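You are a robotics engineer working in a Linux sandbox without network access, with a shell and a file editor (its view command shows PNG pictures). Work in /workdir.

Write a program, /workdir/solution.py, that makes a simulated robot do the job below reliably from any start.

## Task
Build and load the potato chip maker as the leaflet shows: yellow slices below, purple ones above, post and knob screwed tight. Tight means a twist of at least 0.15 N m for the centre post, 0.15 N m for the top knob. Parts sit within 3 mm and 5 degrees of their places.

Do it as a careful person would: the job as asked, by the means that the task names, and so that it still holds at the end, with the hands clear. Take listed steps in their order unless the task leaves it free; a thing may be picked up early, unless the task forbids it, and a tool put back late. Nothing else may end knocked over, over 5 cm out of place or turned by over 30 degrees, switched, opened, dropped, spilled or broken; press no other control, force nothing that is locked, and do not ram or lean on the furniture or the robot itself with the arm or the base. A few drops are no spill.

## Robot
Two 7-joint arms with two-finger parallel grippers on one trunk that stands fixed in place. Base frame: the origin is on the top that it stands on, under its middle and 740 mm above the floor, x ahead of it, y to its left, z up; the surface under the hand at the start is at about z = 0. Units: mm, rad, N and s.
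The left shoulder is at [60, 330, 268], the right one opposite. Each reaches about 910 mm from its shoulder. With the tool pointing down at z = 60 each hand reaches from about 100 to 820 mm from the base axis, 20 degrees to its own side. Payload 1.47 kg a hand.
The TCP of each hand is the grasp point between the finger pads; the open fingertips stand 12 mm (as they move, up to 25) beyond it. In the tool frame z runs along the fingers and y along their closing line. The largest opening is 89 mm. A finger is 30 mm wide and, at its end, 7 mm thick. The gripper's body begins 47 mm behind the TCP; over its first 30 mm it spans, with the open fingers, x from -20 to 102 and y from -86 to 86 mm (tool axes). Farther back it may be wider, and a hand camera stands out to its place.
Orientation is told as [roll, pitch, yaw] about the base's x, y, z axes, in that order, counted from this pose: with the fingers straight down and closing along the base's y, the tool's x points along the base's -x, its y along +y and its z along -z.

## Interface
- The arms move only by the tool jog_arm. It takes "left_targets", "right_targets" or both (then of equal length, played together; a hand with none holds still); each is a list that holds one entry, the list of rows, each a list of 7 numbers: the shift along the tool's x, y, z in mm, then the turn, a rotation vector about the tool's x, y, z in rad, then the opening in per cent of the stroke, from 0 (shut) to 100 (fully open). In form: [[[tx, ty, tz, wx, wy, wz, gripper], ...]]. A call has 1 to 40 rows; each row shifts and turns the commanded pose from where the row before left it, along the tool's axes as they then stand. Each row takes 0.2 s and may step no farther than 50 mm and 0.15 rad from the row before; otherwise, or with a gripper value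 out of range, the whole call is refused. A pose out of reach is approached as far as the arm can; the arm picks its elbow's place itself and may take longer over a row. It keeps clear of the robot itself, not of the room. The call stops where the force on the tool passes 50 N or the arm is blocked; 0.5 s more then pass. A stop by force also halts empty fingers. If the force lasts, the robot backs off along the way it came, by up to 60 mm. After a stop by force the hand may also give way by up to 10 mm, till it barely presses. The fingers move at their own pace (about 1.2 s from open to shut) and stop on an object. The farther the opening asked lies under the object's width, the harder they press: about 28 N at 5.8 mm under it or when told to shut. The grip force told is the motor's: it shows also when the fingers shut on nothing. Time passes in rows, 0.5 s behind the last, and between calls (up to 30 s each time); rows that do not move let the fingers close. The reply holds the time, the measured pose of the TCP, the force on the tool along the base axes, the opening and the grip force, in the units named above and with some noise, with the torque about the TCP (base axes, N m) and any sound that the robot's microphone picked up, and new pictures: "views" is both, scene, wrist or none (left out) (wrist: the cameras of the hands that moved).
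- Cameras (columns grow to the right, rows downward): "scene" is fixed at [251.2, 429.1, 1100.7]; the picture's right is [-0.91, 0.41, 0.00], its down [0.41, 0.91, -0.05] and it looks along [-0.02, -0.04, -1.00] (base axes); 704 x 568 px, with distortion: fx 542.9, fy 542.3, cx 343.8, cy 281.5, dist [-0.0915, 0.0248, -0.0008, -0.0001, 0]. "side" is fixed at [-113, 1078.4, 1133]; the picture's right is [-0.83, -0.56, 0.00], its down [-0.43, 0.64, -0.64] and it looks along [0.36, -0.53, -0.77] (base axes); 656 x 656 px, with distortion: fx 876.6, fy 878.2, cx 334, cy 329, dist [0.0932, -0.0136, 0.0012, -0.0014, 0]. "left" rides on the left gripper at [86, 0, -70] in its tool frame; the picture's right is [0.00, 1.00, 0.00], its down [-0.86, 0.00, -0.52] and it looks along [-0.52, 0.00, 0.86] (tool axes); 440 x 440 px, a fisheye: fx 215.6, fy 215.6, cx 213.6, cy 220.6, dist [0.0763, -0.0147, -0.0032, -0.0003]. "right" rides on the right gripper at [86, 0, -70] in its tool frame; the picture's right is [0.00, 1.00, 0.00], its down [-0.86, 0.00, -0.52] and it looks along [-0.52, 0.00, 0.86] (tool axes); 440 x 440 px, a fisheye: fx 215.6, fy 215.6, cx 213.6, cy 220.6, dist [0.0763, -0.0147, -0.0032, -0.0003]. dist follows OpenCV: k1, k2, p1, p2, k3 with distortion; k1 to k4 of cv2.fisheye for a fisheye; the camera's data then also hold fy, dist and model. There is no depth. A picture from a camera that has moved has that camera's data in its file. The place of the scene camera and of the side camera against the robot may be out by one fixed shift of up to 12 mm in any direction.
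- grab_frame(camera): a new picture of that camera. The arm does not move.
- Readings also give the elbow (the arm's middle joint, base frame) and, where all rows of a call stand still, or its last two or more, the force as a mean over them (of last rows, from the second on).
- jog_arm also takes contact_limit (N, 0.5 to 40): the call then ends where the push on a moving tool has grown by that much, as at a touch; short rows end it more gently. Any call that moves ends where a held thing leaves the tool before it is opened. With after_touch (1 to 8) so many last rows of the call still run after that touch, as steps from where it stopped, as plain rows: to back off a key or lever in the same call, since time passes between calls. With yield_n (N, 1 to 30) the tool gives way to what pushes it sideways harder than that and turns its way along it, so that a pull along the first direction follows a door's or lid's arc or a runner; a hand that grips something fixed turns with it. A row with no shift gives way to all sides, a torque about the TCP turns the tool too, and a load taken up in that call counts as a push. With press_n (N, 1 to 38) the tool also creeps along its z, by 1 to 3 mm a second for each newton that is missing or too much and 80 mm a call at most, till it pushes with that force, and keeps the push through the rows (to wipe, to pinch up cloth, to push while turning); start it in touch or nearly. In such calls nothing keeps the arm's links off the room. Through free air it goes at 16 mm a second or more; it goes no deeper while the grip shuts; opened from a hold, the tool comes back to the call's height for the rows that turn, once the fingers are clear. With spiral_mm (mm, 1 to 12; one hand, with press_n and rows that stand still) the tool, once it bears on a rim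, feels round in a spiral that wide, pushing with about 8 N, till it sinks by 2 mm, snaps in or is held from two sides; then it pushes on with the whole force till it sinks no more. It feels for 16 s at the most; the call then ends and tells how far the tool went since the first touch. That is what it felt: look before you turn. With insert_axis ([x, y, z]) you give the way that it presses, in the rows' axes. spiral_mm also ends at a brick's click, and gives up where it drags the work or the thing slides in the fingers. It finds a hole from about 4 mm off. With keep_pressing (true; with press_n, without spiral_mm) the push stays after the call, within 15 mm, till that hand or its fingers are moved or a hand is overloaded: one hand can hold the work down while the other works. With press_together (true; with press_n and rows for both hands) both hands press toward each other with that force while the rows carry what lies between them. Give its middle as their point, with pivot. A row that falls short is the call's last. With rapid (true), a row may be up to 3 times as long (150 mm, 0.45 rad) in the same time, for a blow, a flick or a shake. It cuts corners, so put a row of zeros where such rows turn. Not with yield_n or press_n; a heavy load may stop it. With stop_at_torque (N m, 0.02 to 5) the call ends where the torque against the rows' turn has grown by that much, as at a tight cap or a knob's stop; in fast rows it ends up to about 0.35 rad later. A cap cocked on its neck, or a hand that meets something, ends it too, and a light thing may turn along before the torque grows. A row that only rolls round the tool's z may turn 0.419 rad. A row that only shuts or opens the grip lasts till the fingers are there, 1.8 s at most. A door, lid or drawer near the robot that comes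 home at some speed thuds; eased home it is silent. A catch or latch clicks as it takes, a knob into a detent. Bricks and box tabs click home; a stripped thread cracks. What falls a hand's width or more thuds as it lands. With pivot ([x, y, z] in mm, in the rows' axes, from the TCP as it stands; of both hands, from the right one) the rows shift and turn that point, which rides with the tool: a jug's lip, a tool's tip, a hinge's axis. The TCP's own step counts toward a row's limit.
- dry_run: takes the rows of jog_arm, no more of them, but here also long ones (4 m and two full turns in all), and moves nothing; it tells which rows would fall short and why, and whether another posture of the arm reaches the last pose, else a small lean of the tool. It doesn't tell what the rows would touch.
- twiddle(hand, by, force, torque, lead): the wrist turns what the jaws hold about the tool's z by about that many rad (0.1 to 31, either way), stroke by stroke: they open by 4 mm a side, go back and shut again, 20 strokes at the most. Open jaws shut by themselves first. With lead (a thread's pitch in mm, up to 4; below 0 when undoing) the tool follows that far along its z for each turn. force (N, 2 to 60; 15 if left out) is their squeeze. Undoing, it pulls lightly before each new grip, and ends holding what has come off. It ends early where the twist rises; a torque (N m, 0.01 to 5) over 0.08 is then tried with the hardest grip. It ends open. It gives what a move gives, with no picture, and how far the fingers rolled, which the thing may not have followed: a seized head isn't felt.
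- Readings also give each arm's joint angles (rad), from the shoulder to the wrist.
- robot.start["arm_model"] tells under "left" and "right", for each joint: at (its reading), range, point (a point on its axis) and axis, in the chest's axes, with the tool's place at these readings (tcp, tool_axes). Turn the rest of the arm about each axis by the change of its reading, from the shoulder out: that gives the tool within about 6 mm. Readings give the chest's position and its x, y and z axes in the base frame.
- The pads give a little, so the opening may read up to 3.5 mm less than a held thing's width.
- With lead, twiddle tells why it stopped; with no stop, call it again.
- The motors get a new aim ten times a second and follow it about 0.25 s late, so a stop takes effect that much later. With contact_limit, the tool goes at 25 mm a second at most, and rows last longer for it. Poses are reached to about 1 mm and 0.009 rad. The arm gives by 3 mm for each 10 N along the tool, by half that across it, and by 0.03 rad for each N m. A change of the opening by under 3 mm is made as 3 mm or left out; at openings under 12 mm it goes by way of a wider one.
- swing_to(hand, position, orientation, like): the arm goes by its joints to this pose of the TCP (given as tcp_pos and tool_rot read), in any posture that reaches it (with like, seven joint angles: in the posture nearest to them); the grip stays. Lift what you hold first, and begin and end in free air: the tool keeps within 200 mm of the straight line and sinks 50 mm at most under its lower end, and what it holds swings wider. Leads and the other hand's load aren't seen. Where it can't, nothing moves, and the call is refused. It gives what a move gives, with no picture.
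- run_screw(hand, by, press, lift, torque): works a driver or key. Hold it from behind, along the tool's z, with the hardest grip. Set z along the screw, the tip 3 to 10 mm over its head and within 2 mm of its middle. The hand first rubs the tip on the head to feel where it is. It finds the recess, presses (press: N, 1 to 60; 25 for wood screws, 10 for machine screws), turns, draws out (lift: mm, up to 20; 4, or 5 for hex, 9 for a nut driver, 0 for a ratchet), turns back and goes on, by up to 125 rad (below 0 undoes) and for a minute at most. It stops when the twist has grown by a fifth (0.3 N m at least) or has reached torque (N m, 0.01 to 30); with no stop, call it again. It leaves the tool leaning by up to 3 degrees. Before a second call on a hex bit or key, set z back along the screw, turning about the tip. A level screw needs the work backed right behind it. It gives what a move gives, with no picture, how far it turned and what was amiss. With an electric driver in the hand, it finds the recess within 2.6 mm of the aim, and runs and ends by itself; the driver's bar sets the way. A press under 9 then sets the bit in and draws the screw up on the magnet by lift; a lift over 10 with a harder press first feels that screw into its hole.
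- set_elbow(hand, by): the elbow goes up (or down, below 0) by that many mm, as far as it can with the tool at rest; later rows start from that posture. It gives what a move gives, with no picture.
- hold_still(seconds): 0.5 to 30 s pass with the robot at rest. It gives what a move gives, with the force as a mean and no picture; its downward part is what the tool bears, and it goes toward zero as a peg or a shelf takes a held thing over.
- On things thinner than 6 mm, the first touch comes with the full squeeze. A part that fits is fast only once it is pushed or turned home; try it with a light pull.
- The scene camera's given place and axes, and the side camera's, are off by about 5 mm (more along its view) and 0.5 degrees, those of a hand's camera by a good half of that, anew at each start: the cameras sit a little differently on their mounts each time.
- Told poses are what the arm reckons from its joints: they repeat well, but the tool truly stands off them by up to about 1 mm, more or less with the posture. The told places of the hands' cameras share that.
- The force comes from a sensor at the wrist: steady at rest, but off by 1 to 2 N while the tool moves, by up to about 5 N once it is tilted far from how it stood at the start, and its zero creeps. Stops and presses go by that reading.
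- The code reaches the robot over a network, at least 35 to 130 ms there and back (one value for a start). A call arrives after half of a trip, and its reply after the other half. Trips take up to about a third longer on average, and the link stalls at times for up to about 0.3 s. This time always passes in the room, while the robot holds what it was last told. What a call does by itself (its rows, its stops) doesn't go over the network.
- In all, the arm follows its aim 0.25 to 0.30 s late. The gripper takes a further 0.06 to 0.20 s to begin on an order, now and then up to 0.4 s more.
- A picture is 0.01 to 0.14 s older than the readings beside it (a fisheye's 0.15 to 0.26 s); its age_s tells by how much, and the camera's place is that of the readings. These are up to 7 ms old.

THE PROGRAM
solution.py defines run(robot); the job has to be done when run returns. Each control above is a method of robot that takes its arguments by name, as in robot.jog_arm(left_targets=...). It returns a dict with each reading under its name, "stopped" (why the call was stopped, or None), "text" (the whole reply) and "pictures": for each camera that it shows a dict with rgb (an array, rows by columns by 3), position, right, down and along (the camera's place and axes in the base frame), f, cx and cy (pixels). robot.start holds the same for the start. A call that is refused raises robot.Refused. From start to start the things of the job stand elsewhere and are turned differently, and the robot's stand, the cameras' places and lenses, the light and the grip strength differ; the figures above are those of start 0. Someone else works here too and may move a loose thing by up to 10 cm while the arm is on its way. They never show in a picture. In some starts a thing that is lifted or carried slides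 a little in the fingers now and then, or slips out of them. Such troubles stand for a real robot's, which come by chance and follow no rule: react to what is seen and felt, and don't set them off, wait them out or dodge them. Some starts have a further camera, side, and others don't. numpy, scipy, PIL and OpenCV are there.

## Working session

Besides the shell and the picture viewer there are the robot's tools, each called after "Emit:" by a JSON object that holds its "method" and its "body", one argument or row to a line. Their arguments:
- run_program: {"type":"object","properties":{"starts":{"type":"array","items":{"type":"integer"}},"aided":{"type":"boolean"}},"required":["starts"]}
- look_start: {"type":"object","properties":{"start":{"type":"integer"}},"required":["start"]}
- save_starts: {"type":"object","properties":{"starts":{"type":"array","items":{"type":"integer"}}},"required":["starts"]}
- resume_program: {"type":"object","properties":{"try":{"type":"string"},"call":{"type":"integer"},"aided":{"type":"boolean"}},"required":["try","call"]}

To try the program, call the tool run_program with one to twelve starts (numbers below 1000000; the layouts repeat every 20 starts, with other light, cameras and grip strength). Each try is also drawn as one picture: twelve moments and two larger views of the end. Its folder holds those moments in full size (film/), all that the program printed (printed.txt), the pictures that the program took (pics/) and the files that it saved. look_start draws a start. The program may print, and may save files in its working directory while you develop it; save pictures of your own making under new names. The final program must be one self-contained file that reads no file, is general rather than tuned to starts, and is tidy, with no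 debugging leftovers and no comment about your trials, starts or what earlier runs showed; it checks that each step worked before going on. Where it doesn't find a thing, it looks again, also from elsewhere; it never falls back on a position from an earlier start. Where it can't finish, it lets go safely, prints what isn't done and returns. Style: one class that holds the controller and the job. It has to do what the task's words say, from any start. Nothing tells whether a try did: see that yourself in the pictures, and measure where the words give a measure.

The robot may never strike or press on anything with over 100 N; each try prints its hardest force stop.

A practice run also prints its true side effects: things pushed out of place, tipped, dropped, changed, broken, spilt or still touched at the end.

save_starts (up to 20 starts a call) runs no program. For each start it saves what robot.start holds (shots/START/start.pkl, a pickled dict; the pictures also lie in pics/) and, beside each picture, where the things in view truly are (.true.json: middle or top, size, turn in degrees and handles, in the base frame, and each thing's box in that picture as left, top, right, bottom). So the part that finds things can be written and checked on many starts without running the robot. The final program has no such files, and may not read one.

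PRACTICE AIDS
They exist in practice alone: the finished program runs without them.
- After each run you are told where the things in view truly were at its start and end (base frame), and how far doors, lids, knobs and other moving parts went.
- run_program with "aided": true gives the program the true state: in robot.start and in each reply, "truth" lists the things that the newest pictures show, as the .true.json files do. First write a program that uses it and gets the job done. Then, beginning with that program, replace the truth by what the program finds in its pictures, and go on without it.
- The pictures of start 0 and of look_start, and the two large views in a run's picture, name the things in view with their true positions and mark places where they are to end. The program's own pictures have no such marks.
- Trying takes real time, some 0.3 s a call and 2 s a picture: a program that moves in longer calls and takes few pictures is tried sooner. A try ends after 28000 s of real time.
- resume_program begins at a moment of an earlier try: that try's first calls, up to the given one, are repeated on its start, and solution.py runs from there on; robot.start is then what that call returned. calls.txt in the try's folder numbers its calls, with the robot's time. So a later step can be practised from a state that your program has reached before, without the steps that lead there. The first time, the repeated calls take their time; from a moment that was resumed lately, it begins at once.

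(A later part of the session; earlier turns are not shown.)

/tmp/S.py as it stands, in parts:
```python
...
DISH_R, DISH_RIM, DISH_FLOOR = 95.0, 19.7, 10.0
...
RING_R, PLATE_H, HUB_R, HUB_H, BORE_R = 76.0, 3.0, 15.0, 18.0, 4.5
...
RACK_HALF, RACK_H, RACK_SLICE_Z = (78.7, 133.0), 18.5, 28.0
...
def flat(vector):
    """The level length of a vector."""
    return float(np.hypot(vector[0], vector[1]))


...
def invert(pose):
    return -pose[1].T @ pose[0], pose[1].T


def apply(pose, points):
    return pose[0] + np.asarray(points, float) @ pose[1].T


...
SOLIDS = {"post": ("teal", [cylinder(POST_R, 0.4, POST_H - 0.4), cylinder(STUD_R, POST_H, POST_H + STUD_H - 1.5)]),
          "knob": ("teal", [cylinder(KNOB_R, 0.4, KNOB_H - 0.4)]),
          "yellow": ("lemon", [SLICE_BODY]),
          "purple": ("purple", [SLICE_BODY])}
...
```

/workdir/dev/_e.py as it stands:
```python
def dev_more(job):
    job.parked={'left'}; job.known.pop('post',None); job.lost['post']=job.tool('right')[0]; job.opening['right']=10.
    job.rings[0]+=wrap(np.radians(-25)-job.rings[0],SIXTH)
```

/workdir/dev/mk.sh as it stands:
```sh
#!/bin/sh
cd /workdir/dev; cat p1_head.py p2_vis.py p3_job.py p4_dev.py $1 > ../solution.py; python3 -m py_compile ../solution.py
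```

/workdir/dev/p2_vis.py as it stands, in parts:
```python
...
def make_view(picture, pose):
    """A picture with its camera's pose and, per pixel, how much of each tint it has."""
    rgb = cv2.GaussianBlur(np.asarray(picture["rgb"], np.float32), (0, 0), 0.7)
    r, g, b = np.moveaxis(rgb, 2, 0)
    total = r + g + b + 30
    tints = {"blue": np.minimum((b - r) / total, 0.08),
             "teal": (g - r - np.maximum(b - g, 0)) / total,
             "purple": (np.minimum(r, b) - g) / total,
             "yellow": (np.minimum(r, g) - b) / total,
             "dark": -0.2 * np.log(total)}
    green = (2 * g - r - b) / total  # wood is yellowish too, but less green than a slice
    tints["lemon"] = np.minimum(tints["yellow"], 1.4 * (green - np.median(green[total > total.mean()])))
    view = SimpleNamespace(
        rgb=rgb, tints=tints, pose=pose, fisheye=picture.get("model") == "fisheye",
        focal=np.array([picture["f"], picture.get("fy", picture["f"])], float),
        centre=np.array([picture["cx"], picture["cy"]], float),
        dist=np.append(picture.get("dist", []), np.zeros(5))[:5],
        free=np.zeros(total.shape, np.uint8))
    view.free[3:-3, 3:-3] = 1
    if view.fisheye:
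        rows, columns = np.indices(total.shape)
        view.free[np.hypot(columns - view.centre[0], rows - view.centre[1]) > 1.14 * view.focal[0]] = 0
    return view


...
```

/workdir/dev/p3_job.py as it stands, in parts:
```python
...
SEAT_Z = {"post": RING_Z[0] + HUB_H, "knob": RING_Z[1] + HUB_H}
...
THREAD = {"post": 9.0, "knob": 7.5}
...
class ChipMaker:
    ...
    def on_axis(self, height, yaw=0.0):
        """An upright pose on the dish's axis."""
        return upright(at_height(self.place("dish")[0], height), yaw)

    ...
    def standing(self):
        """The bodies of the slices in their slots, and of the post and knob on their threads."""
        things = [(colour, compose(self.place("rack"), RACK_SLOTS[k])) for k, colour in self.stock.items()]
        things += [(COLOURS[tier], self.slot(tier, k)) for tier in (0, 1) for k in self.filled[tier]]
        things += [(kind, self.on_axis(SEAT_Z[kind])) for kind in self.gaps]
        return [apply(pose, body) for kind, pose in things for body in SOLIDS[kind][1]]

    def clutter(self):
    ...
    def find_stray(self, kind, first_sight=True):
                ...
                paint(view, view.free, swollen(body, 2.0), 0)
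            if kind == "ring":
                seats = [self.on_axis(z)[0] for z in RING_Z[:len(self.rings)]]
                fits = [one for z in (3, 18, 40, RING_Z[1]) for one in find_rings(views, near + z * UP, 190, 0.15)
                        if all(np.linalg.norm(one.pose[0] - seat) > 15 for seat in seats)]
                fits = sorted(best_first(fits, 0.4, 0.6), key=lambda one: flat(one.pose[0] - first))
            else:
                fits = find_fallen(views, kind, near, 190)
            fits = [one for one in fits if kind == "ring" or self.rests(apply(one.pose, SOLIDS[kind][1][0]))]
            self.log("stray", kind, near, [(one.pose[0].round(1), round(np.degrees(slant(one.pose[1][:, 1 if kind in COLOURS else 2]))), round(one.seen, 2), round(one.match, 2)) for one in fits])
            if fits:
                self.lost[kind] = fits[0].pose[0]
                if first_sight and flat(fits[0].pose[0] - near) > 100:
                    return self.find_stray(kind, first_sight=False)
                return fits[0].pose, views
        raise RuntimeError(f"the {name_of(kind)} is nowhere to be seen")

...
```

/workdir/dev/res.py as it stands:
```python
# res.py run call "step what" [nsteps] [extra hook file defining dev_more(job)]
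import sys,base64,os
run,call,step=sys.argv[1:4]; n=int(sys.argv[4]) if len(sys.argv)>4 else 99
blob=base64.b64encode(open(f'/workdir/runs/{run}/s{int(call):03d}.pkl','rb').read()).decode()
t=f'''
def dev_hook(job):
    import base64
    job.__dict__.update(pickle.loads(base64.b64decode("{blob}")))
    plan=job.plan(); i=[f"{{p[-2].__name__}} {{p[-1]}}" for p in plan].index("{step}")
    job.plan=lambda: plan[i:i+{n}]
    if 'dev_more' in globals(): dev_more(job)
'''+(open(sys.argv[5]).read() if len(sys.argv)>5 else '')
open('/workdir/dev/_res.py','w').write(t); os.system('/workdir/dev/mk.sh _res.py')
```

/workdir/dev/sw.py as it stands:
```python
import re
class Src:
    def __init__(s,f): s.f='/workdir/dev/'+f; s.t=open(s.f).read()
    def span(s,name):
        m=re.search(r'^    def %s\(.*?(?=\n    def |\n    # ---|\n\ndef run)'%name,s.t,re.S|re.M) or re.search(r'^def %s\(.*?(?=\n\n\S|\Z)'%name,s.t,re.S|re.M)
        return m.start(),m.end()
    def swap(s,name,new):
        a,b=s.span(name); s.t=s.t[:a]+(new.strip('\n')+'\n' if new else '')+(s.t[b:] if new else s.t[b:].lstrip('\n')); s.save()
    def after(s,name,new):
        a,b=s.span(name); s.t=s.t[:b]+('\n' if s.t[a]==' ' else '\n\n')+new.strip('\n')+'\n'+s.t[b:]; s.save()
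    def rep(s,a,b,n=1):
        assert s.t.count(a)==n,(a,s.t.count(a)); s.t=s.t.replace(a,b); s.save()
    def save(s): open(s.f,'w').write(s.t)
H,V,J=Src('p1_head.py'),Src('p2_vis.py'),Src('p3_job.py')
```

View /workdir/v/a.png

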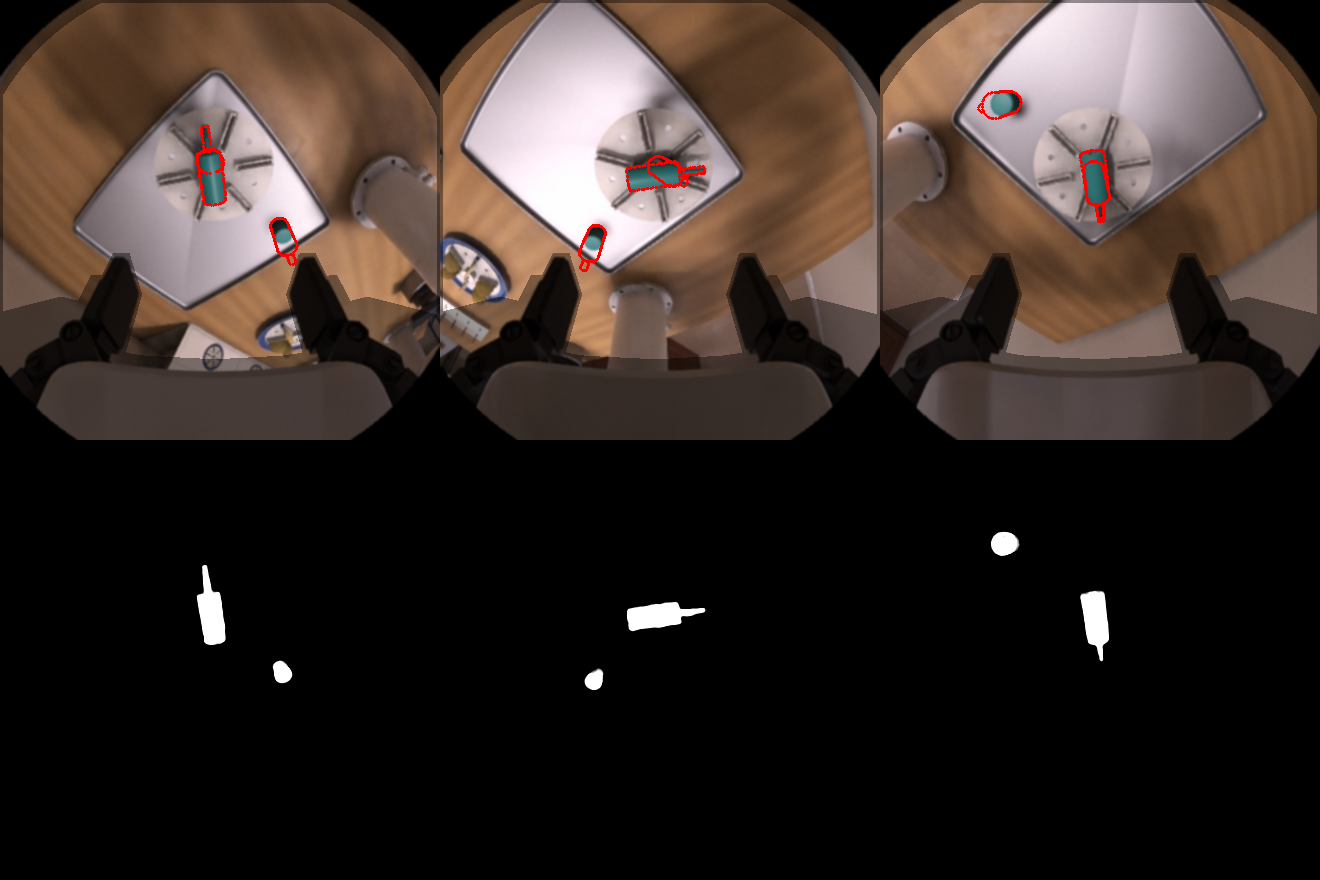

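```bash
cd /workdir/dev; cat > ed8.py <<'E'
from sw import *
J.swap('rests','''
    def rests(self, kind, pose):
        """Whether there is something for a thing to rest on, as there is not for one printed on the leaflet."""
        lowest = min(apply(pose, SOLIDS[kind][1][0]), key=lambda point: point[2])
        on_rack = "rack" in self.known and all(np.abs(apply(invert(self.known["rack"]), lowest))[:2] - 20 < RACK_HALF)
        on_dish = flat(lowest - self.on_axis(0)[0]) < DISH_R + 20
        spare_ring = HUB_H * (kind == "post")
        return lowest[2] > -9 and (lowest[2] < 9 + spare_ring or on_rack or on_dish)
''')
J.rep('''self.rests(apply(one.pose, SOLIDS[kind][1][0]))''','''self.rests(kind, one.pose)''')
J.rep('''        """The bodies of the slices in their slots, and of the post and knob on their threads."""
''','''        """The bodies of the slices in their slots, and of the post and knob where they are known to stand."""
''')
J.rep('''        things += [(kind, self.on_axis(SEAT_Z[kind])) for kind in self.gaps]
''','''        things += [(kind, self.on_axis(SEAT_Z[kind])) for kind in self.gaps]
        things += [(kind, self.known[kind]) for kind in THREAD if kind in self.known and kind not in self.lost]
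''')
E
python3 ed8.py; cat >> _e.py <<'E'
    job.clearing=np.array([401.,-412,3])
E
python3 res.py 059_start507 174 "screw_on post" 2 _e.py; grep -h "stray [yp][eu]" ../runs/0[2-5]*/log.txt | sed 's/np.float32//g; s/array//g' | awk -F'\\[\\(\\(\\[' '{print $2}' | cut -c1-50 | sort -t, -k3 -n | head -8
```

```text
499. , -60.9,  -2.8]), 9, 1.0, (0.95))]
499. , -61.2,  -2.4]), 10, 1.0, (0.93))]
500.4, -61.8,  -2.4]), 7, 1.0, (0.91))]
498.8, -61. ,  -2.2]), 9, 1.0, (0.94))]
499. , -61. ,  -2.2]), 9, 1.0, (0.94))]
499. , -61. ,  -2.2]), 9, 1.0, (0.94))]
498.9, -61.1,  -2.1]), 9, 1.0, (0.93))]
499.2, -61.4,  -2.1]), 9, 1.0, (0.93))]
```

Emit:
{"method": "resume_program", "body": {
  "try": "058_start507",
  "call": 198,
  "aided": true
}}

```text
start 507: the program ran to its end; ended at 594 s after 165 calls; force stops 0; side effects: none; picture: runs/061_start507/film.png
truly, at the start (base frame, mm): drip dish middle [338.0, -75.0, 21.0], turned -14.0 degrees; slotted ring middle [259.0, -514.0, 13.0], turned -85.0 degrees; yellow potato slice middle [215.0, 209.0, 28.0], turned -83.0 degrees; yellow potato slice middle [259.0, 215.0, 28.0], turned -83.0 degrees; yellow potato slice middle [302.0, 220.0, 28.0], turned -83.0 degrees; yellow potato slice middle [346.0, 225.0, 28.0], turned -83.0 degrees; yellow potato slice middle [390.0, 231.0, 28.0], turned -83.0 degrees; yellow potato slice middle [433.0, 236.0, 28.0], turned -83.0 degrees; slotted ring middle [401.0, -412.0, 13.0], turned -85.0 degrees; purple potato slice middle [205.0, 288.0, 28.0], turned -83.0 degrees; purple potato slice middle [249.0, 294.0, 28.0], turned -83.0 degrees; purple potato slice middle [292.0, 299.0, 28.0], turned -83.0 degrees; purple potato slice middle [336.0,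 305.0, 28.0], turned -83.0 degrees; purple potato slice middle [380.0, 310.0, 28.0], turned -83.0 degrees; purple potato slice middle [423.0, 316.0, 28.0], turned -83.0 degrees; centre post middle [427.0, -540.0, 49.0], turned 95.0 degrees
truly, at the end (base frame, mm): drip dish middle [337.0, -74.0, 21.0], turned -14.0 degrees; slotted ring middle [259.0, -514.0, 13.0], turned -85.0 degrees; yellow potato slice middle [382.0, -93.0, 35.0], turned -25.0 degrees; yellow potato slice middle [342.0, -123.0, 35.0], turned -84.0 degrees; yellow potato slice middle [377.0, -46.0, 35.0], turned 35.0 degrees; yellow potato slice middle [296.0, -103.0, 35.0], turned 35.0 degrees; yellow potato slice middle [333.0, -23.0, 35.0], turned -85.0 degrees; yellow potato slice middle [292.0, -53.0, 35.0], turned -24.0 degrees; slotted ring middle [338.0, -74.0, 19.0], turned -25.0 degrees; purple potato slice middle [205.0, 289.0, 28.0], turned -83.0 degrees; purple potato slice middle [249.0, 294.0, 28.0], turned -83.0 degrees; purple potato slice middle [292.0, 299.0, 28.0], turned -83.0 degrees; purple potato slice middle [336.0, 305.0, 28.0], turned -83.0 degrees; purple potato slice middle [380.0, 310.0, 28.0], turned -83.0 degrees; purple potato slice middle [423.0, 316.0, 28.0], turned -83.0 degrees; centre post middle [337.0, -74.0, 73.0], turned 20.0 degrees
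Setback: the fingers met something on their way round the post.
Setback: the post had to be laid aside for a better grip.
```

```bash
cd /workdir/dev; grep -v "jog_arm {'stopped': \"stopped in row [0-9]* ([a-z]* hand): the force" ../runs/061_start507/log.txt | cut -c1-200 | tail -48; ./mk.sh _h3.py
```

```text
[15 334.4] pick down 9.55 [ 1.04 -0.18 -4.55] [-0.1, -0.2, 0.3]
[15 334.4] SETBACK the fingers met something on their way round the post
[16 335.8] STEP screw_on post
[23 347.4] stray post [ 400.   -532.39    0.  ] [(array([ 436.1, -532.5,   12.9]), 90, 1.0, np.float32(0.88)), (array([ 461.4, -541.8,   13. ]), 90, 1.0, np.float32(0.51))]
[26 354.1] pick right 26.6 4.66 [-0.02 -0.14  0.44] 0.83 yaw 2.79 slant 0.0
[31 361.9] pick down -0.33 [-0.35  0.01  5.33] [0.5, 0.3, -0.4]
[32 363.6] width 26.7 28.1 [0.4, 0.3, 0.1]
[34 365.9] in hand post [-1.3  0.  -5. ] [-0.   0.7 -0. ] 0.66 0.83
[39 378.3] lower 4.92 0.0 [-0.53  0.42 -4.91]
[41 381.6] SETBACK the post had to be laid aside for a better grip
[42 383.0] STEP screw_on post
[49 393.1] stray post [ 400. -412.    0.] [(array([ 395.3, -382.9,   14. ]), 90, 1.0, np.float32(0.9))]
[52 398.7] pick right 26.6 2.66 [ 0.12 -0.37  0.74] 0.9 yaw -1.57 slant 0.0
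[57 406.7] pick down 0.62 [-0.34 -0.33  4.38] [0.0, -0.1, -0.5]
[58 408.1] width 26.7 27.9 [0.0, 0.0, -0.2]
[60 410.4] in hand post [-0.6  0.2 -1.9] [-0.1 -0.7  0. ] 0.61 0.79
[63 417.6] in hand post [-0.2  0.2 -2.6] [-0.1 -1.2 -0. ] 0.6 0.9
[73 430.9] meet -0.79 [-0.72  0.13  0.4 ] [0.801, 0.016, 0.098, 1.988, 0.826, 0.648, 1.913] [-0.38, -0.525, 0.15, 2.313, 0.813, 1.593, 1.234] 
[74 432.7] width 26.7 28.0 [-2.5, 1.5, 0.7]
[82 447.2] in hand post [-1.6  0.   1.3] [-0.5 -0.3 -0. ] 0.64 0.77
[82 447.2] confirm dish [338.1 -75.2   0.1] 0.0 0.77 0.79
[85 453.2] lower 9.17 0.0 [ 0.   -0.18 -9.17]
[85 453.2] tip post 1.17 [0.5, 0.3, -0.5]
[88 455.9] in hand post [-1.8  0.   1.5] [-0.4 -0.4  0. ] 0.66 0.78
[88 455.9] confirm dish [338.  -74.9   0. ] 0.0 0.77 0.75
[91 461.0] lower 3.1 0.0 [ 0.27 -0.14 -3.1 ]
[91 461.0] slip on post 0.1 [ 0.27 -0.14 -0.1 ] [0.4, 0.2, -0.4]
[95 466.0] confirm dish [336.9 -74.3  -0. ] 0.0 0.99 0.85
[95 466.0] stands [336.96 -74.05  35.58] 1.0 0.85
[103 483.2] stroke 3.15 [337.75 -74.15  79.7 ] [-0.3, 0.9, 2.2] [-0.01, 0.05, 0.02]
[111 496.7] stroke 3.15 [337.73 -74.16  77.4 ] [0.1, 2.1, 4.8] [0.05, 0.07, 0.01]
[116 508.1] stroke 3.15 [337.79 -74.33  76.25] [1.2, -0.6, 1.2] [0.24, 0.26, -0.01]
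[124 521.5] stroke 3.15 [337.44 -74.3   75.15] [1.7, 1.7, 2.5] [0.0, 0.13, 0.02]
[130 533.3] stroke 3.15 [337.7 -74.1  73.2] [1.5, 2.2, 2.2] [-0.05, 0.06, 0.02]
[138 550.6] stroke 1.98 [337.41 -73.84  72.3 ] [-1.5, 3.9, 8.6] [-0.01, 0.19, 0.02]
[146 566.1]   jog_arm {'stopped': 'stopped in row 29 (left hand): the torque grew by the amount asked; the commanded pose is now the measured one'}
[146 566.1] stroke 1.25 [337.6  -74.09  71.55] [1.1, 0.9, 0.5] [-0.08, 0.27, -0.17]
[154 576.8]   jog_arm {'stopped': 'stopped in row 7 (left hand): the torque grew by the amount asked; the commanded pose is now the measured one'}
[154 576.8] stroke 0.03 [337.64 -73.8   71.4 ] [-0.7, 1.9, -0.4] [-0.33, -0.08, -0.05]
[157 580.7] confirm dish [337.3 -74.6  -0.1] 0.0 0.91 0.91
[157 580.7] stands [337.35 -74.72  27.25] 1.0 0.77
[157 580.7] STEP load 0
[161 586.7] see ring 0 [337.8 -73.3  10.4] 95.6 1.0 0.71
[161 586.7] leans [-0.013, 0.017, 0.026, 0.013, -0.004, -0.017]
[161 586.7] STEP put_back
[161 586.7] STEP park left
[165 593.5] STEP park right
cpu 8
```

Emit:
{"method": "run_program", "body": {
  "starts": [600,602,603,606,609,611,614,617],
  "aided": true
}}

```text
start 600: the program ran to its end; ended at 422 s after 238 calls; force stops 0; side effects: none; picture: runs/062_start600/film.png
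truly, at the start (base frame, mm): drip dish middle [322.0, 311.0, 21.0], turned 58.0 degrees; slotted ring middle [239.0, -54.0, 13.0], turned -89.0 degrees; yellow potato slice middle [214.0, 578.0, 28.0], turned -93.0 degrees; yellow potato slice middle [258.0, 576.0, 28.0], turned -93.0 degrees; yellow potato slice middle [302.0, 574.0, 28.0], turned -93.0 degrees; yellow potato slice middle [346.0, 571.0, 28.0], turned -93.0 degrees; yellow potato slice middle [390.0, 569.0, 28.0], turned -93.0 degrees; yellow potato slice middle [434.0, 566.0, 28.0], turned -93.0 degrees; slotted ring middle [389.0, 37.0, 13.0], turned -89.0 degrees; purple potato slice middle [218.0, 658.0, 28.0], turned -93.0 degrees; purple potato slice middle [262.0, 656.0, 28.0], turned -93.0 degrees; purple potato slice middle [306.0, 653.0, 28.0], turned -93.0 degrees; purple potato slice middle [350.0, 651.0, 28.0], turned -93.0 degrees; purple potato slice middle [394.0, 649.0, 28.0], turned -93.0 degrees; purple potato slice middle [438.0, 646.0, 28.0], turned -93.0 degrees; centre post middle [405.0, -93.0, 49.0], turned 91.0 degrees
truly, at the end (base frame, mm): drip dish middle [321.0, 311.0, 21.0], turned 59.0 degrees; slotted ring middle [322.0, 311.0, 19.0], turned -33.0 degrees; yellow potato slice middle [214.0, 578.0, 28.0], turned -93.0 degrees; yellow potato slice middle [258.0, 576.0, 28.0], turned -93.0 degrees; yellow potato slice middle [302.0, 574.0, 28.0], turned -93.0 degrees; yellow potato slice middle [346.0, 571.0, 28.0], turned -93.0 degrees; yellow potato slice middle [390.0, 569.0, 28.0], turned -93.0 degrees; yellow potato slice middle [434.0, 566.0, 28.0], turned -93.0 degrees; slotted ring middle [322.0, 311.0, 95.0], turned -31.0 degrees; purple potato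 slice middle [218.0, 658.0, 28.0], turned -93.0 degrees; purple potato slice middle [262.0, 656.0, 28.0], turned -93.0 degrees; purple potato slice middle [306.0, 653.0, 28.0], turned -93.0 degrees; purple potato slice middle [350.0, 651.0, 28.0], turned -93.0 degrees; purple potato slice middle [394.0, 649.0, 28.0], turned -93.0 degrees; purple potato slice middle [438.0, 646.0, 28.0], turned -93.0 degrees; centre post middle [321.0, 311.0, 72.0], turned 138.0 degrees
Setback: the post slipped out of the fingers.
Setback: the knob slipped out of the fingers.
Setback: the knob lies upside down.
Setback: the knob lies upside down.
Setback: the knob lies upside down.
Setback: the knob lies upside down.
Setback: the knob lies upside down.
Setback: the knob lies upside down.
Setback: the knob lies upside down.
Setback: the knob lies upside down.
Not done: screwing the top knob tight.

start 602: the program ran to its end; ended at 1395 s after 1119 calls; force stops 0; side effects: none; picture: runs/062_start602/film.png
truly, at the start (base frame, mm): drip dish middle [326.0, -33.0, 21.0], turned -166.0 degrees; slotted ring middle [243.0, -446.0, 13.0], turned -79.0 degrees; yellow potato slice middle [217.0, 248.0, 28.0], turned -85.0 degrees; yellow potato slice middle [261.0, 252.0, 28.0], turned -85.0 degrees; yellow potato slice middle [305.0, 256.0, 28.0], turned -85.0 degrees; yellow potato slice middle [349.0, 259.0, 28.0], turned -85.0 degrees; yellow potato slice middle [393.0, 263.0, 28.0], turned -85.0 degrees; yellow potato slice middle [437.0, 267.0, 28.0], turned -85.0 degrees; slotted ring middle [373.0, -329.0, 13.0], turned -79.0 degrees; purple potato slice middle [211.0, 328.0, 28.0], turned -85.0 degrees; purple potato slice middle [254.0,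 332.0, 28.0], turned -85.0 degrees; purple potato slice middle [298.0, 335.0, 28.0], turned -85.0 degrees; purple potato slice middle [342.0, 339.0, 28.0], turned -85.0 degrees; purple potato slice middle [386.0, 343.0, 28.0], turned -85.0 degrees; purple potato slice middle [430.0, 346.0, 28.0], turned -85.0 degrees; centre post middle [412.0, -453.0, 49.0], turned 101.0 degrees
truly, at the end (base frame, mm): drip dish middle [326.0, -32.0, 21.0], turned -166.0 degrees; slotted ring middle [326.0, -31.0, 19.0], turned 38.0 degrees; yellow potato slice middle [217.0, 248.0, 28.0], turned -85.0 degrees; yellow potato slice middle [261.0, 252.0, 28.0], turned -85.0 degrees; yellow potato slice middle [305.0, 256.0, 28.0], turned -85.0 degrees; yellow potato slice middle [349.0, 259.0, 28.0], turned -85.0 degrees; yellow potato slice middle [393.0, 263.0, 28.0], turned -85.0 degrees; yellow potato slice middle [437.0, 267.0, 28.0], turned -85.0 degrees; slotted ring middle [326.0, -31.0, 95.0], turned -19.0 degrees; purple potato slice middle [211.0, 328.0, 28.0], turned -85.0 degrees; purple potato slice middle [254.0, 332.0, 28.0], turned -85.0 degrees; purple potato slice middle [298.0, 335.0, 28.0], turned -85.0 degrees; purple potato slice middle [342.0, 339.0, 28.0], turned -85.0 degrees; purple potato slice middle [386.0, 343.0, 28.0], turned -85.0 degrees; purple potato slice middle [430.0, 346.0, 28.0], turned -85.0 degrees; centre post middle [326.0, -32.0, 72.0], turned -178.0 degrees
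Setback: the post slipped out of the fingers.
Setback: the knob slipped out of the fingers.
Setback: the knob does not go onto its stud.
Setback: the knob does not go onto its stud.
Setback: the knob does not go onto its stud.
Setback: the knob does not go onto its stud.
Setback: the knob does not go onto its stud.
Setback: the knob does not go onto its stud.
Setback: the knob does not go onto its stud.
Setback: the knob does not go onto its stud.
Not done: screwing the top knob tight.

start 603: the program ran to its end; ended at 633 s after 372 calls; force stops 0; side effects: none; picture: runs/062_start603/film.png
truly, at the start (base frame, mm): drip dish middle [284.0, 331.0, 21.0], turned -132.0 degrees; slotted ring middle [180.0, -161.0, 13.0], turned -89.0 degrees; yellow potato slice middle [178.0, 624.0, 28.0], turned -96.0 degrees; yellow potato slice middle [222.0, 619.0, 28.0], turned -96.0 degrees; yellow potato slice middle [266.0, 615.0, 28.0], turned -96.0 degrees; yellow potato slice middle [309.0, 610.0, 28.0], turned -96.0 degrees; yellow potato slice middle [353.0, 606.0, 28.0], turned -96.0 degrees; yellow potato slice middle [397.0, 601.0, 28.0], turned -96.0 degrees; slotted ring middle [329.0, -68.0, 13.0], turned -89.0 degrees; purple potato slice middle [186.0, 703.0, 28.0], turned -96.0 degrees; purple potato slice middle [230.0, 699.0, 28.0], turned -96.0 degrees; purple potato slice middle [274.0, 694.0, 28.0], turned -96.0 degrees; purple potato slice middle [318.0, 690.0, 28.0], turned -96.0 degrees; purple potato slice middle [361.0, 685.0, 28.0], turned -96.0 degrees; purple potato slice middle [405.0, 681.0, 28.0], turned -96.0 degrees; centre post middle [346.0, -198.0, 49.0], turned 91.0 degrees
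truly, at the end (base frame, mm): drip dish middle [285.0, 331.0, 21.0], turned -132.0 degrees; slotted ring middle [285.0, 331.0, 19.0], turned -90.0 degrees; yellow potato slice middle [178.0, 624.0, 28.0], turned -96.0 degrees; yellow potato slice middle [222.0, 619.0, 28.0], turned -96.0 degrees; yellow potato slice middle [266.0, 615.0, 28.0], turned -96.0 degrees; yellow potato slice middle [309.0, 610.0, 28.0], turned -96.0 degrees; yellow potato slice middle [353.0, 606.0, 28.0], turned -96.0 degrees; yellow potato slice middle [397.0, 601.0, 28.0], turned -96.0 degrees; slotted ring middle [284.0, 331.0, 95.0], turned -31.0 degrees; purple potato slice middle [186.0, 703.0, 28.0], turned -96.0 degrees; purple potato slice middle [230.0, 699.0, 28.0], turned -96.0 degrees; purple potato slice middle [274.0, 694.0, 28.0], turned -96.0 degrees; purple potato slice middle [318.0, 690.0, 28.0], turned -96.0 degrees; purple potato slice middle [361.0, 685.0, 28.0], turned -96.0 degrees; purple potato slice middle [405.0, 681.0, 28.0], turned -96.0 degrees; top knob middle [285.0, 331.0, 118.0], turned 115.0 degrees
Setback: the post slipped out of the fingers.
Setback: the post is not where it was.
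Setback: the knob is not where it was.

start 606: the program ran to its end; ended at 629 s after 368 calls; force stops 0; side effects: none; picture: runs/062_start606/film.png
truly, at the start (base frame, mm): drip dish middle [289.0, -122.0, 21.0], turned 165.0 degrees; slotted ring middle [158.0, -586.0, 13.0], turned -104.0 degrees; yellow potato slice middle [190.0, 77.0, 28.0], turned -92.0 degrees; yellow potato slice middle [234.0, 75.0, 28.0], turned -92.0 degrees; yellow potato slice middle [278.0, 74.0, 28.0], turned -92.0 degrees; yellow potato slice middle [322.0, 73.0, 28.0], turned -92.0 degrees; yellow potato slice middle [366.0, 72.0, 28.0], turned -92.0 degrees; yellow potato slice middle [410.0, 71.0, 28.0], turned -92.0 degrees; slotted ring middle [325.0, -535.0, 13.0], turned -104.0 degrees; purple potato slice middle [192.0, 157.0, 28.0], turned -92.0 degrees; purple potato slice middle [236.0, 155.0, 28.0], turned -92.0 degrees; purple potato slice middle [280.0, 154.0, 28.0], turned -92.0 degrees; purple potato slice middle [324.0, 153.0, 28.0], turned -92.0 degrees; purple potato slice middle [368.0, 152.0, 28.0], turned -92.0 degrees; purple potato slice middle [412.0, 151.0, 28.0], turned -92.0 degrees; centre post middle [308.0, -665.0, 49.0], turned 76.0 degrees
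truly, at the end (base frame, mm): drip dish middle [288.0, -122.0, 21.0], turned 166.0 degrees; slotted ring middle [289.0, -122.0, 19.0], turned 28.0 degrees; yellow potato slice middle [190.0, 77.0, 28.0], turned -92.0 degrees; yellow potato slice middle [234.0, 75.0, 28.0], turned -92.0 degrees; yellow potato slice middle [278.0, 74.0, 28.0], turned -92.0 degrees; yellow potato slice middle [322.0, 73.0, 28.0], turned -92.0 degrees; yellow potato slice middle [366.0, 72.0, 28.0], turned -92.0 degrees; yellow potato slice middle [410.0, 71.0, 28.0], turned -92.0 degrees; slotted ring middle [288.0, -122.0, 95.0], turned -32.0 degrees; purple potato slice middle [192.0, 157.0, 28.0], turned -92.0 degrees; purple potato slice middle [236.0, 155.0, 28.0], turned -92.0 degrees; purple potato slice middle [280.0, 154.0, 28.0], turned -92.0 degrees; purple potato slice middle [324.0, 153.0, 28.0], turned -92.0 degrees; purple potato slice middle [368.0, 152.0, 28.0], turned -92.0 degrees; purple potato slice middle [412.0, 151.0, 28.0], turned -92.0 degrees; centre post middle [288.0, -122.0, 72.0], turned 51.0 degrees
Setback: the post slipped out of the fingers.
Setback: stopped (right hand): the arm was blocked (hand on something outside); the commanded pose is now the measured one.
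Setback: stopped (right hand): the arm was blocked; the commanded pose is now the measured one.
Setback: the knob slipped out of the fingers.

start 609: the program ran to its end; ended at 652 s after 370 calls; force stops 0; side effects: none; picture: runs/062_start609/film.png
truly, at the start (base frame, mm): drip dish middle [357.0, 194.0, 21.0], turned -19.0 degrees; slotted ring middle [270.0, -244.0, 13.0], turned -100.0 degrees; yellow potato slice middle [226.0, 488.0, 28.0], turned -101.0 degrees; yellow potato slice middle [269.0, 480.0, 28.0], turned -101.0 degrees; yellow potato slice middle [312.0, 471.0, 28.0], turned -101.0 degrees; yellow potato slice middle [355.0, 463.0, 28.0], turned -101.0 degrees; yellow potato slice middle [399.0, 455.0, 28.0], turned -101.0 degrees; yellow potato slice middle [442.0, 447.0, 28.0], turned -101.0 degrees; slotted ring middle [434.0, -183.0, 13.0], turned -100.0 degrees; purple potato slice middle [241.0, 566.0, 28.0], turned -101.0 degrees; purple potato slice middle [284.0, 558.0, 28.0], turned -101.0 degrees; purple potato slice middle [327.0, 550.0, 28.0], turned -101.0 degrees; purple potato slice middle [370.0, 542.0, 28.0], turned -101.0 degrees; purple potato slice middle [413.0, 533.0, 28.0], turned -101.0 degrees; purple potato slice middle [457.0, 525.0, 28.0], turned -101.0 degrees; centre post middle [425.0, -313.0, 49.0], turned 80.0 degrees
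truly, at the end (base frame, mm): drip dish middle [356.0, 194.0, 21.0], turned -19.0 degrees; slotted ring middle [356.0, 194.0, 95.0], turned -54.0 degrees; yellow potato slice middle [226.0, 488.0, 28.0], turned -101.0 degrees; yellow potato slice middle [269.0, 480.0, 28.0], turned -101.0 degrees; yellow potato slice middle [312.0, 471.0, 28.0], turned -101.0 degrees; yellow potato slice middle [355.0, 463.0, 28.0], turned -101.0 degrees; yellow potato slice middle [399.0, 455.0, 28.0], turned -101.0 degrees; yellow potato slice middle [442.0, 447.0, 28.0], turned -101.0 degrees; slotted ring middle [357.0, 194.0, 19.0], turned -54.0 degrees; purple potato slice middle [241.0, 566.0, 28.0], turned -101.0 degrees; purple potato slice middle [284.0, 558.0, 28.0], turned -101.0 degrees; purple potato slice middle [327.0, 550.0, 28.0], turned -101.0 degrees; purple potato slice middle [370.0, 542.0, 28.0], turned -101.0 degrees; purple potato slice middle [413.0, 533.0, 28.0], turned -101.0 degrees; purple potato slice middle [457.0, 525.0, 28.0], turned -101.0 degrees; centre post middle [356.0, 194.0, 72.0], turned 130.0 degrees
Setback: the ring slipped out of the fingers.
Setback: the post slipped out of the fingers.
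Setback: the knob slipped out of the fingers.

start 611: the program ran to its end; ended at 186 s after 105 calls; force stops 0; side effects: none; picture: runs/062_start611/film.png
truly, at the start (base frame, mm): drip dish middle [340.0, 137.0, 21.0], turned 78.0 degrees; slotted ring middle [234.0, -412.0, 13.0], turned -87.0 degrees; yellow potato slice middle [226.0, 325.0, 28.0], turned -88.0 degrees; yellow potato slice middle [270.0, 326.0, 28.0], turned -88.0 degrees; yellow potato slice middle [313.0, 328.0, 28.0], turned -88.0 degrees; yellow potato slice middle [357.0, 329.0, 28.0], turned -88.0 degrees; yellow potato slice middle [401.0, 331.0, 28.0], turned -88.0 degrees; yellow potato slice middle [445.0, 332.0, 28.0], turned -88.0 degrees; slotted ring middle [380.0, -316.0, 13.0], turned -87.0 degrees; purple potato slice middle [223.0, 405.0, 28.0], turned -88.0 degrees; purple potato slice middle [267.0, 406.0, 28.0], turned -88.0 degrees; purple potato slice middle [311.0, 407.0, 28.0], turned -88.0 degrees; purple potato slice middle [355.0, 409.0, 28.0], turned -88.0 degrees; purple potato slice middle [399.0, 410.0, 28.0], turned -88.0 degrees; purple potato slice middle [443.0, 412.0, 28.0], turned -88.0 degrees; centre post middle [401.0, -445.0, 49.0], turned 93.0 degrees
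truly, at the end (base frame, mm): drip dish middle [340.0, 137.0, 21.0], turned 78.0 degrees; slotted ring middle [340.0, 138.0, 19.0], turned -4.0 degrees; yellow potato slice middle [226.0, 325.0, 28.0], turned -88.0 degrees; yellow potato slice middle [270.0, 326.0, 28.0], turned -88.0 degrees; yellow potato slice middle [313.0, 328.0, 28.0], turned -88.0 degrees; yellow potato slice middle [357.0, 329.0, 28.0], turned -88.0 degrees; yellow potato slice middle [401.0, 331.0, 28.0], turned -88.0 degrees; yellow potato slice middle [445.0, 332.0, 28.0], turned -88.0 degrees; slotted ring middle [380.0, -315.0, 13.0], turned -87.0 degrees; purple potato slice middle [223.0, 405.0, 28.0], turned -88.0 degrees; purple potato slice middle [267.0, 406.0, 28.0], turned -88.0 degrees; purple potato slice middle [311.0, 407.0, 28.0], turned -88.0 degrees; purple potato slice middle [355.0, 409.0, 28.0], turned -88.0 degrees; purple potato slice middle [399.0, 410.0, 28.0], turned -88.0 degrees; purple potato slice middle [443.0, 412.0, 28.0], turned -88.0 degrees; centre post middle [439.0, -380.0, 20.0], turned 44.0 degrees
Setback: the post slipped out of the fingers.
Setback: the fingers met something on their way round the post.
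Setback: the place is out of reach.
Setback: the place is out of reach.
Setback: the place is out of reach.
Setback: the place is out of reach.
Setback: the place is out of reach.
Setback: the place is out of reach.
Setback: the place is out of reach.
Not done: screwing the centre post tight, putting the upper ring on, screwing the top knob tight.

start 614: the program ran to its end; ended at 632 s after 370 calls; force stops 0; side effects: none; picture: runs/062_start614/film.png
truly, at the start (base frame, mm): drip dish middle [328.0, 3.0, 21.0], turned -93.0 degrees; slotted ring middle [236.0, -413.0, 13.0], turned -90.0 degrees; yellow potato slice middle [240.0, 294.0, 28.0], turned -85.0 degrees; yellow potato slice middle [284.0, 298.0, 28.0], turned -85.0 degrees; yellow potato slice middle [328.0, 302.0, 28.0], turned -85.0 degrees; yellow potato slice middle [372.0, 306.0, 28.0], turned -85.0 degrees; yellow potato slice middle [416.0, 310.0, 28.0], turned -85.0 degrees; yellow potato slice middle [459.0, 314.0, 28.0], turned -85.0 degrees; slotted ring middle [386.0, -322.0, 13.0], turned -90.0 degrees; purple potato slice middle [233.0, 374.0, 28.0], turned -85.0 degrees; purple potato slice middle [277.0, 378.0, 28.0], turned -85.0 degrees; purple potato slice middle [321.0, 382.0, 28.0], turned -85.0 degrees; purple potato slice middle [364.0, 386.0, 28.0], turned -85.0 degrees; purple potato slice middle [408.0, 390.0, 28.0], turned -85.0 degrees; purple potato slice middle [452.0, 394.0, 28.0], turned -85.0 degrees; centre post middle [401.0, -452.0, 49.0], turned 90.0 degrees
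truly, at the end (base frame, mm): drip dish middle [329.0, 3.0, 21.0], turned -92.0 degrees; slotted ring middle [328.0, 3.0, 19.0], turned -20.0 degrees; yellow potato slice middle [240.0, 294.0, 28.0], turned -85.0 degrees; yellow potato slice middle [284.0, 298.0, 28.0], turned -85.0 degrees; yellow potato slice middle [328.0, 302.0, 28.0], turned -85.0 degrees; yellow potato slice middle [372.0, 306.0, 28.0], turned -85.0 degrees; yellow potato slice middle [416.0, 310.0, 28.0], turned -85.0 degrees; yellow potato slice middle [459.0, 314.0, 28.0], turned -85.0 degrees; slotted ring middle [329.0, 3.0, 95.0], turned -20.0 degrees; purple potato slice middle [233.0, 374.0, 28.0], turned -85.0 degrees; purple potato slice middle [277.0, 378.0, 28.0], turned -85.0 degrees; purple potato slice middle [321.0, 382.0, 28.0], turned -85.0 degrees; purple potato slice middle [364.0, 386.0, 28.0], turned -85.0 degrees; purple potato slice middle [408.0, 390.0, 28.0], turned -85.0 degrees; purple potato slice middle [452.0, 394.0, 28.0], turned -85.0 degrees; centre post middle [329.0, 3.0, 72.0], turned 127.0 degrees
Setback: the post slipped out of the fingers.
Setback: the knob slipped out of the fingers.

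start 617: the program ran to its end; ended at 617 s after 359 calls; force stops 0; side effects: none; picture: runs/062_start617/film.png
truly, at the start (base frame, mm): drip dish middle [362.0, -145.0, 21.0], turned -93.0 degrees; slotted ring middle [225.0, -593.0, 13.0], turned -83.0 degrees; yellow potato slice middle [233.0, 170.0, 28.0], turned -99.0 degrees; yellow potato slice middle [276.0, 163.0, 28.0], turned -99.0 degrees; yellow potato slice middle [319.0, 156.0, 28.0], turned -99.0 degrees; yellow potato slice middle [363.0, 149.0, 28.0], turned -99.0 degrees; yellow potato slice middle [406.0, 142.0, 28.0], turned -99.0 degrees; yellow potato slice middle [450.0, 135.0, 28.0], turned -99.0 degrees; slotted ring middle [363.0, -486.0, 13.0], turned -83.0 degrees; purple potato slice middle [245.0, 249.0, 28.0], turned -99.0 degrees; purple potato slice middle [289.0, 242.0, 28.0], turned -99.0 degrees; purple potato slice middle [332.0, 235.0, 28.0], turned -99.0 degrees; purple potato slice middle [376.0, 228.0, 28.0], turned -99.0 degrees; purple potato slice middle [419.0, 221.0, 28.0], turned -99.0 degrees; purple potato slice middle [462.0, 214.0, 28.0], turned -99.0 degrees; centre post middle [393.0, -613.0, 49.0], turned 97.0 degrees
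truly, at the end (base frame, mm): drip dish middle [361.0, -145.0, 21.0], turned -93.0 degrees; slotted ring middle [361.0, -145.0, 19.0], turned -28.0 degrees; yellow potato slice middle [233.0, 170.0, 28.0], turned -99.0 degrees; yellow potato slice middle [276.0, 163.0, 28.0], turned -99.0 degrees; yellow potato slice middle [319.0, 156.0, 28.0], turned -99.0 degrees; yellow potato slice middle [363.0, 149.0, 28.0], turned -99.0 degrees; yellow potato slice middle [406.0, 142.0, 28.0], turned -99.0 degrees; yellow potato slice middle [450.0, 135.0, 28.0], turned -99.0 degrees; slotted ring middle [361.0, -145.0, 95.0], turned -27.0 degrees; purple potato slice middle [245.0, 249.0, 28.0], turned -99.0 degrees; purple potato slice middle [289.0, 242.0, 28.0], turned -99.0 degrees; purple potato slice middle [332.0, 235.0, 28.0], turned -99.0 degrees; purple potato slice middle [376.0, 228.0, 28.0], turned -99.0 degrees; purple potato slice middle [419.0, 221.0, 28.0], turned -99.0 degrees; purple potato slice middle [462.0, 214.0, 28.0], turned -99.0 degrees; centre post middle [361.0, -145.0, 72.0], turned 125.0 degrees
Setback: the post slipped out of the fingers.
Setback: the knob slipped out of the fingers.
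```

```bash
cd /workdir/runs; f(){ grep -v "the force on the tool changed\|stroke\|STEP" $1/log.txt | sed 's/np.float32//g; s/array//g' | cut -c1-220; }; echo 600; f 062_start600 | grep -A7 "DROP knob"; echo 602; f 062_start602 | grep -A24 "DROP knob"; echo 611; f 062_start611 | grep -A16 "DROP post"; echo 606; f 062_start606 | grep -A18 "DROP post"; echo 603;  f 062_start603 | grep -A12 "DROP post"
```

```text
600
[185 308.2] DROP knob 0.36 [258.5  160.89 200.  ]
[186 310.8]   jog_arm {'heard': 'thud'}
[187 312.4] SETBACK the knob slipped out of the fingers
[193 324.1] stray knob [266.2 178.8   0. ] [(([357. , 148. ,  29.8]), 176, 1.0, (0.86))]
[193 324.1] SETBACK the knob lies upside down
[199 337.3] stray knob [356.96 147.99   0.  ] [(([357.8, 148.5,  28.8]), 180, 1.0, (0.84))]
[199 337.3] SETBACK the knob lies upside down
[205 350.3] stray knob [357.79 148.55   0.  ] [(([357.7, 148.5,  29.1]), 180, 1.0, (0.85))]
602
[216 347.3] DROP knob 0.05 [ 215.08 -306.9   179.72]
[217 348.7]   jog_arm {'heard': 'thud'}
[218 350.3] SETBACK the knob slipped out of the fingers
[225 363.0] stray knob [ 260.  -286.8    0. ] []
[231 376.2] stray knob [ 300.   -350.39    0.  ] []
[237 388.5] stray knob [ 300.   -190.39    0.  ] [(([113.3,  65.9,  15.7]), 98, 0.67, (0.75))]
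[243 401.4] stray knob [260.    65.89   0.  ] [(([130.8,  47.2,  13.3]), 94, 1.0, (0.86)), (([111.4,  65.6,  11.5]), 85, 1.0, (0.85))]
[246 410.1] pick right 27.6 2.76 [0.65 0.41 1.49] 0.86 yaw 2.39 slant 0.0
[249 416.1] pick down -0.2 [-0.13  0.07  5.2 ] [0.2, -0.1, -0.2]
[250 417.6] width 27.3 28.1 [0.4, -0.3, 0.3]
[252 419.8] in hand knob [ 0.1 -0.  -0.6] [ 0.  -0.7  0. ] 0.61 1.0
[255 423.8] in hand knob [ 0.4 -0.  -1. ] [ 0. -1. -0.] 0.6 1.0
[263 434.6] meet -0.82 [ 0.78  0.16 -0.2 ] [0.96, -0.009, -0.073, 2.056, 0.925, 0.618, 1.805] [-0.314, -0.524, 0.113, 2.377, 0.846, 1.534, 1.21] 
[264 436.2] width 27.5 27.9 [-0.2, -0.2, 0.5]
[272 448.2] in hand knob [ 0.3 -0.1 -1.1] [0.1 0.6 0. ] 0.59 0.84
[272 448.2] see ring 1 [326.8 -30.   86. ] 40.6 0.7 0.94
[275 454.2] lower 8.64 0.0 [ 0.65  0.33 -8.64]
[275 454.2] tip knob 0.64 [-0.3, -0.2, 0.6]
[278 456.8] in hand knob [ 0.3 -0.1 -1.1] [ 0.1  0.6 -0. ] 0.59 0.91
[278 456.8] see ring 1 [326.6 -30.   86. ] 40.7 0.71 0.93
[284 463.3] lower 8.3 0.0 [ 1.08  0.28 -8.3 ]
[284 463.3] slip on knob 5.3 [ 1.07  0.26 -5.3 ] [-0.3, -0.5, 0.7]
[287 465.7] in hand knob [ 0.4 -0.  -1.3] [0.1 0.9 0. ] 0.59 0.93
[287 465.7] see ring 1 [326.8 -30.   86. ] 40.9 0.71 0.9
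[291 470.7] lower 8.3 0.0 [-0.19 -0.43 -8.3 ]
611
[55 92.2] DROP post 0.18 [ 388.69 -340.61  200.  ]
[56 94.8]   jog_arm {'heard': 'thud'}
[57 96.5] SETBACK the post slipped out of the fingers
[63 107.9] stray post [ 387.1 -318.1    0. ] [(([ 406.5, -349. ,   21.1]), 93, 1.0, (0.9))]
[63 107.9] stray truth [439.0, -380.0, 20.0] 93 44.0 [0.0, 40.0]
[66 114.0] pick right 26.6 2.66 [-0.04  0.02  0.5 ] 0.9 yaw -0.77 slant 0.0
[69 119.1] pick down 7.41 [-0.15  0.08 -2.41] [0.4, -0.1, 0.6]
[69 119.1] SETBACK the fingers met something on their way round the post
[77 135.5] stray post [ 400.   -341.46    0.  ] [(([ 406.6, -348.9,   21.9]), 94, 1.0, (0.89))]
[77 135.5] stray truth [439.0, -380.0, 20.0] 93 44.0 [0.0, 40.0]
[80 141.4] pick right 26.6 2.66 [-0.    0.01  0.32] 0.91 yaw -0.78 slant 0.0
[90 154.2] pick down 4.27 [0.49 0.68 0.73] [0.0, 0.2, 0.3]
[91 156.0] width 26.8 27.8 [0.6, 0.4, 1.1]
[93 158.4] in hand post [ 0.2 -0.2 -1.3] [-0. -0.  0.] 0.74 0.92
[93 158.4] SETBACK the place is out of reach
[94 160.0] SETBACK the place is out of reach
[95 161.5] SETBACK the place is out of reach
606
[54 89.1] DROP post 0.2 [ 303.88 -557.24  200.  ]
[55 92.0]   jog_arm {'heard': 'thud'}
[56 93.6] SETBACK the post slipped out of the fingers
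[62 105.3] stray post [ 303.5 -537.6    0. ] [(([ 299. , -592.5,   22.1]), 94, 1.0, (0.87))]
[62 105.3] stray truth [257.0, -605.0, 18.0] 94 -76.0 [-3.0, 39.0]
[65 110.4] pick right 26.6 2.66 [-0.06 -0.04 -0.51] 0.93 yaw -2.85 slant 0.0
[72 120.0] pick down 0.16 [ 0.03 -0.25  4.84] [0.0, 0.2, 0.1]
[73 121.5] width 26.7 24.4 [0.0, -0.5, 0.4]
[75 123.7] in hand post [ 0.6  0.1 -0.4] [-0.1 -0.3  0. ] 0.6 0.95
[77 128.7]   swing_to {'stopped': 'stopped (right hand): the arm was blocked (hand on something outside); the commanded pose is now the measured one', 'hardest press of base, trunk or arm so far': '46 N'}
[77 128.7] SETBACK stopped (right hand): the arm was blocked (hand on something outside); the commanded pose is now the measured one
[78 130.0]   swing_to {'stopped': 'stopped (right hand): the arm was blocked; the commanded pose is now the measured one', 'hardest press of base, trunk or arm so far': '46 N'}
[78 130.0] SETBACK stopped (right hand): the arm was blocked; the commanded pose is now the measured one
[79 131.8]   swing_to {'hardest press of base, trunk or arm so far': '46 N'}
[80 133.8]   swing_to {'hardest press of base, trunk or arm so far': '46 N'}
[81 134.6]   jog_arm {'hardest press of base, trunk or arm so far': '46 N'}
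[81 134.6] in hand post [ 0.6  0.1 -0.4] [-0.1 -0.3  0. ] 0.6 0.93
[82 136.5]   swing_to {'hardest press of base, trunk or arm so far': '46 N'}
[83 137.5]   swing_to {'hardest press of base, trunk or arm so far': '46 N'}
603
[51 81.9] DROP post 0.0 [ 345.95 -196.57  191.79]
[52 83.7]   jog_arm {'heard': 'thud'}
[53 85.4] SETBACK the post slipped out of the fingers
[60 98.4] stray post [ 345.9  -150.02    0.  ] [(([159.7, -29. ,  -0.4]), 4, 1.0, (0.48))]
[66 112.3] stray post [260.   -29.02   0.  ] []
[72 126.4] stray post [300.     9.98   0.  ] [(([160. , -31.4,  -0.8]), 12, 1.0, (0.6))]
[72 126.4] stray truth [345.0, -194.0, 49.0] 0 78.0 [4.0, 93.0]
[72 126.4] stray truth [345.0, -194.0, 49.0] 0 78.0 [4.0, 93.0]
[79 137.3] confirm post [163.2 -31.1  -1.1] 0.0 1.0 0.53
[79 137.3] again post []
[79 137.3] SETBACK the post is not where it was
[83 142.7] search ring [(([328.7, -67.3,   2.8]), 1.0, 0.82)]
[83 142.7] search post [(([ 346. , -194.1,    3. ]), 1.0, 0.97)]
```

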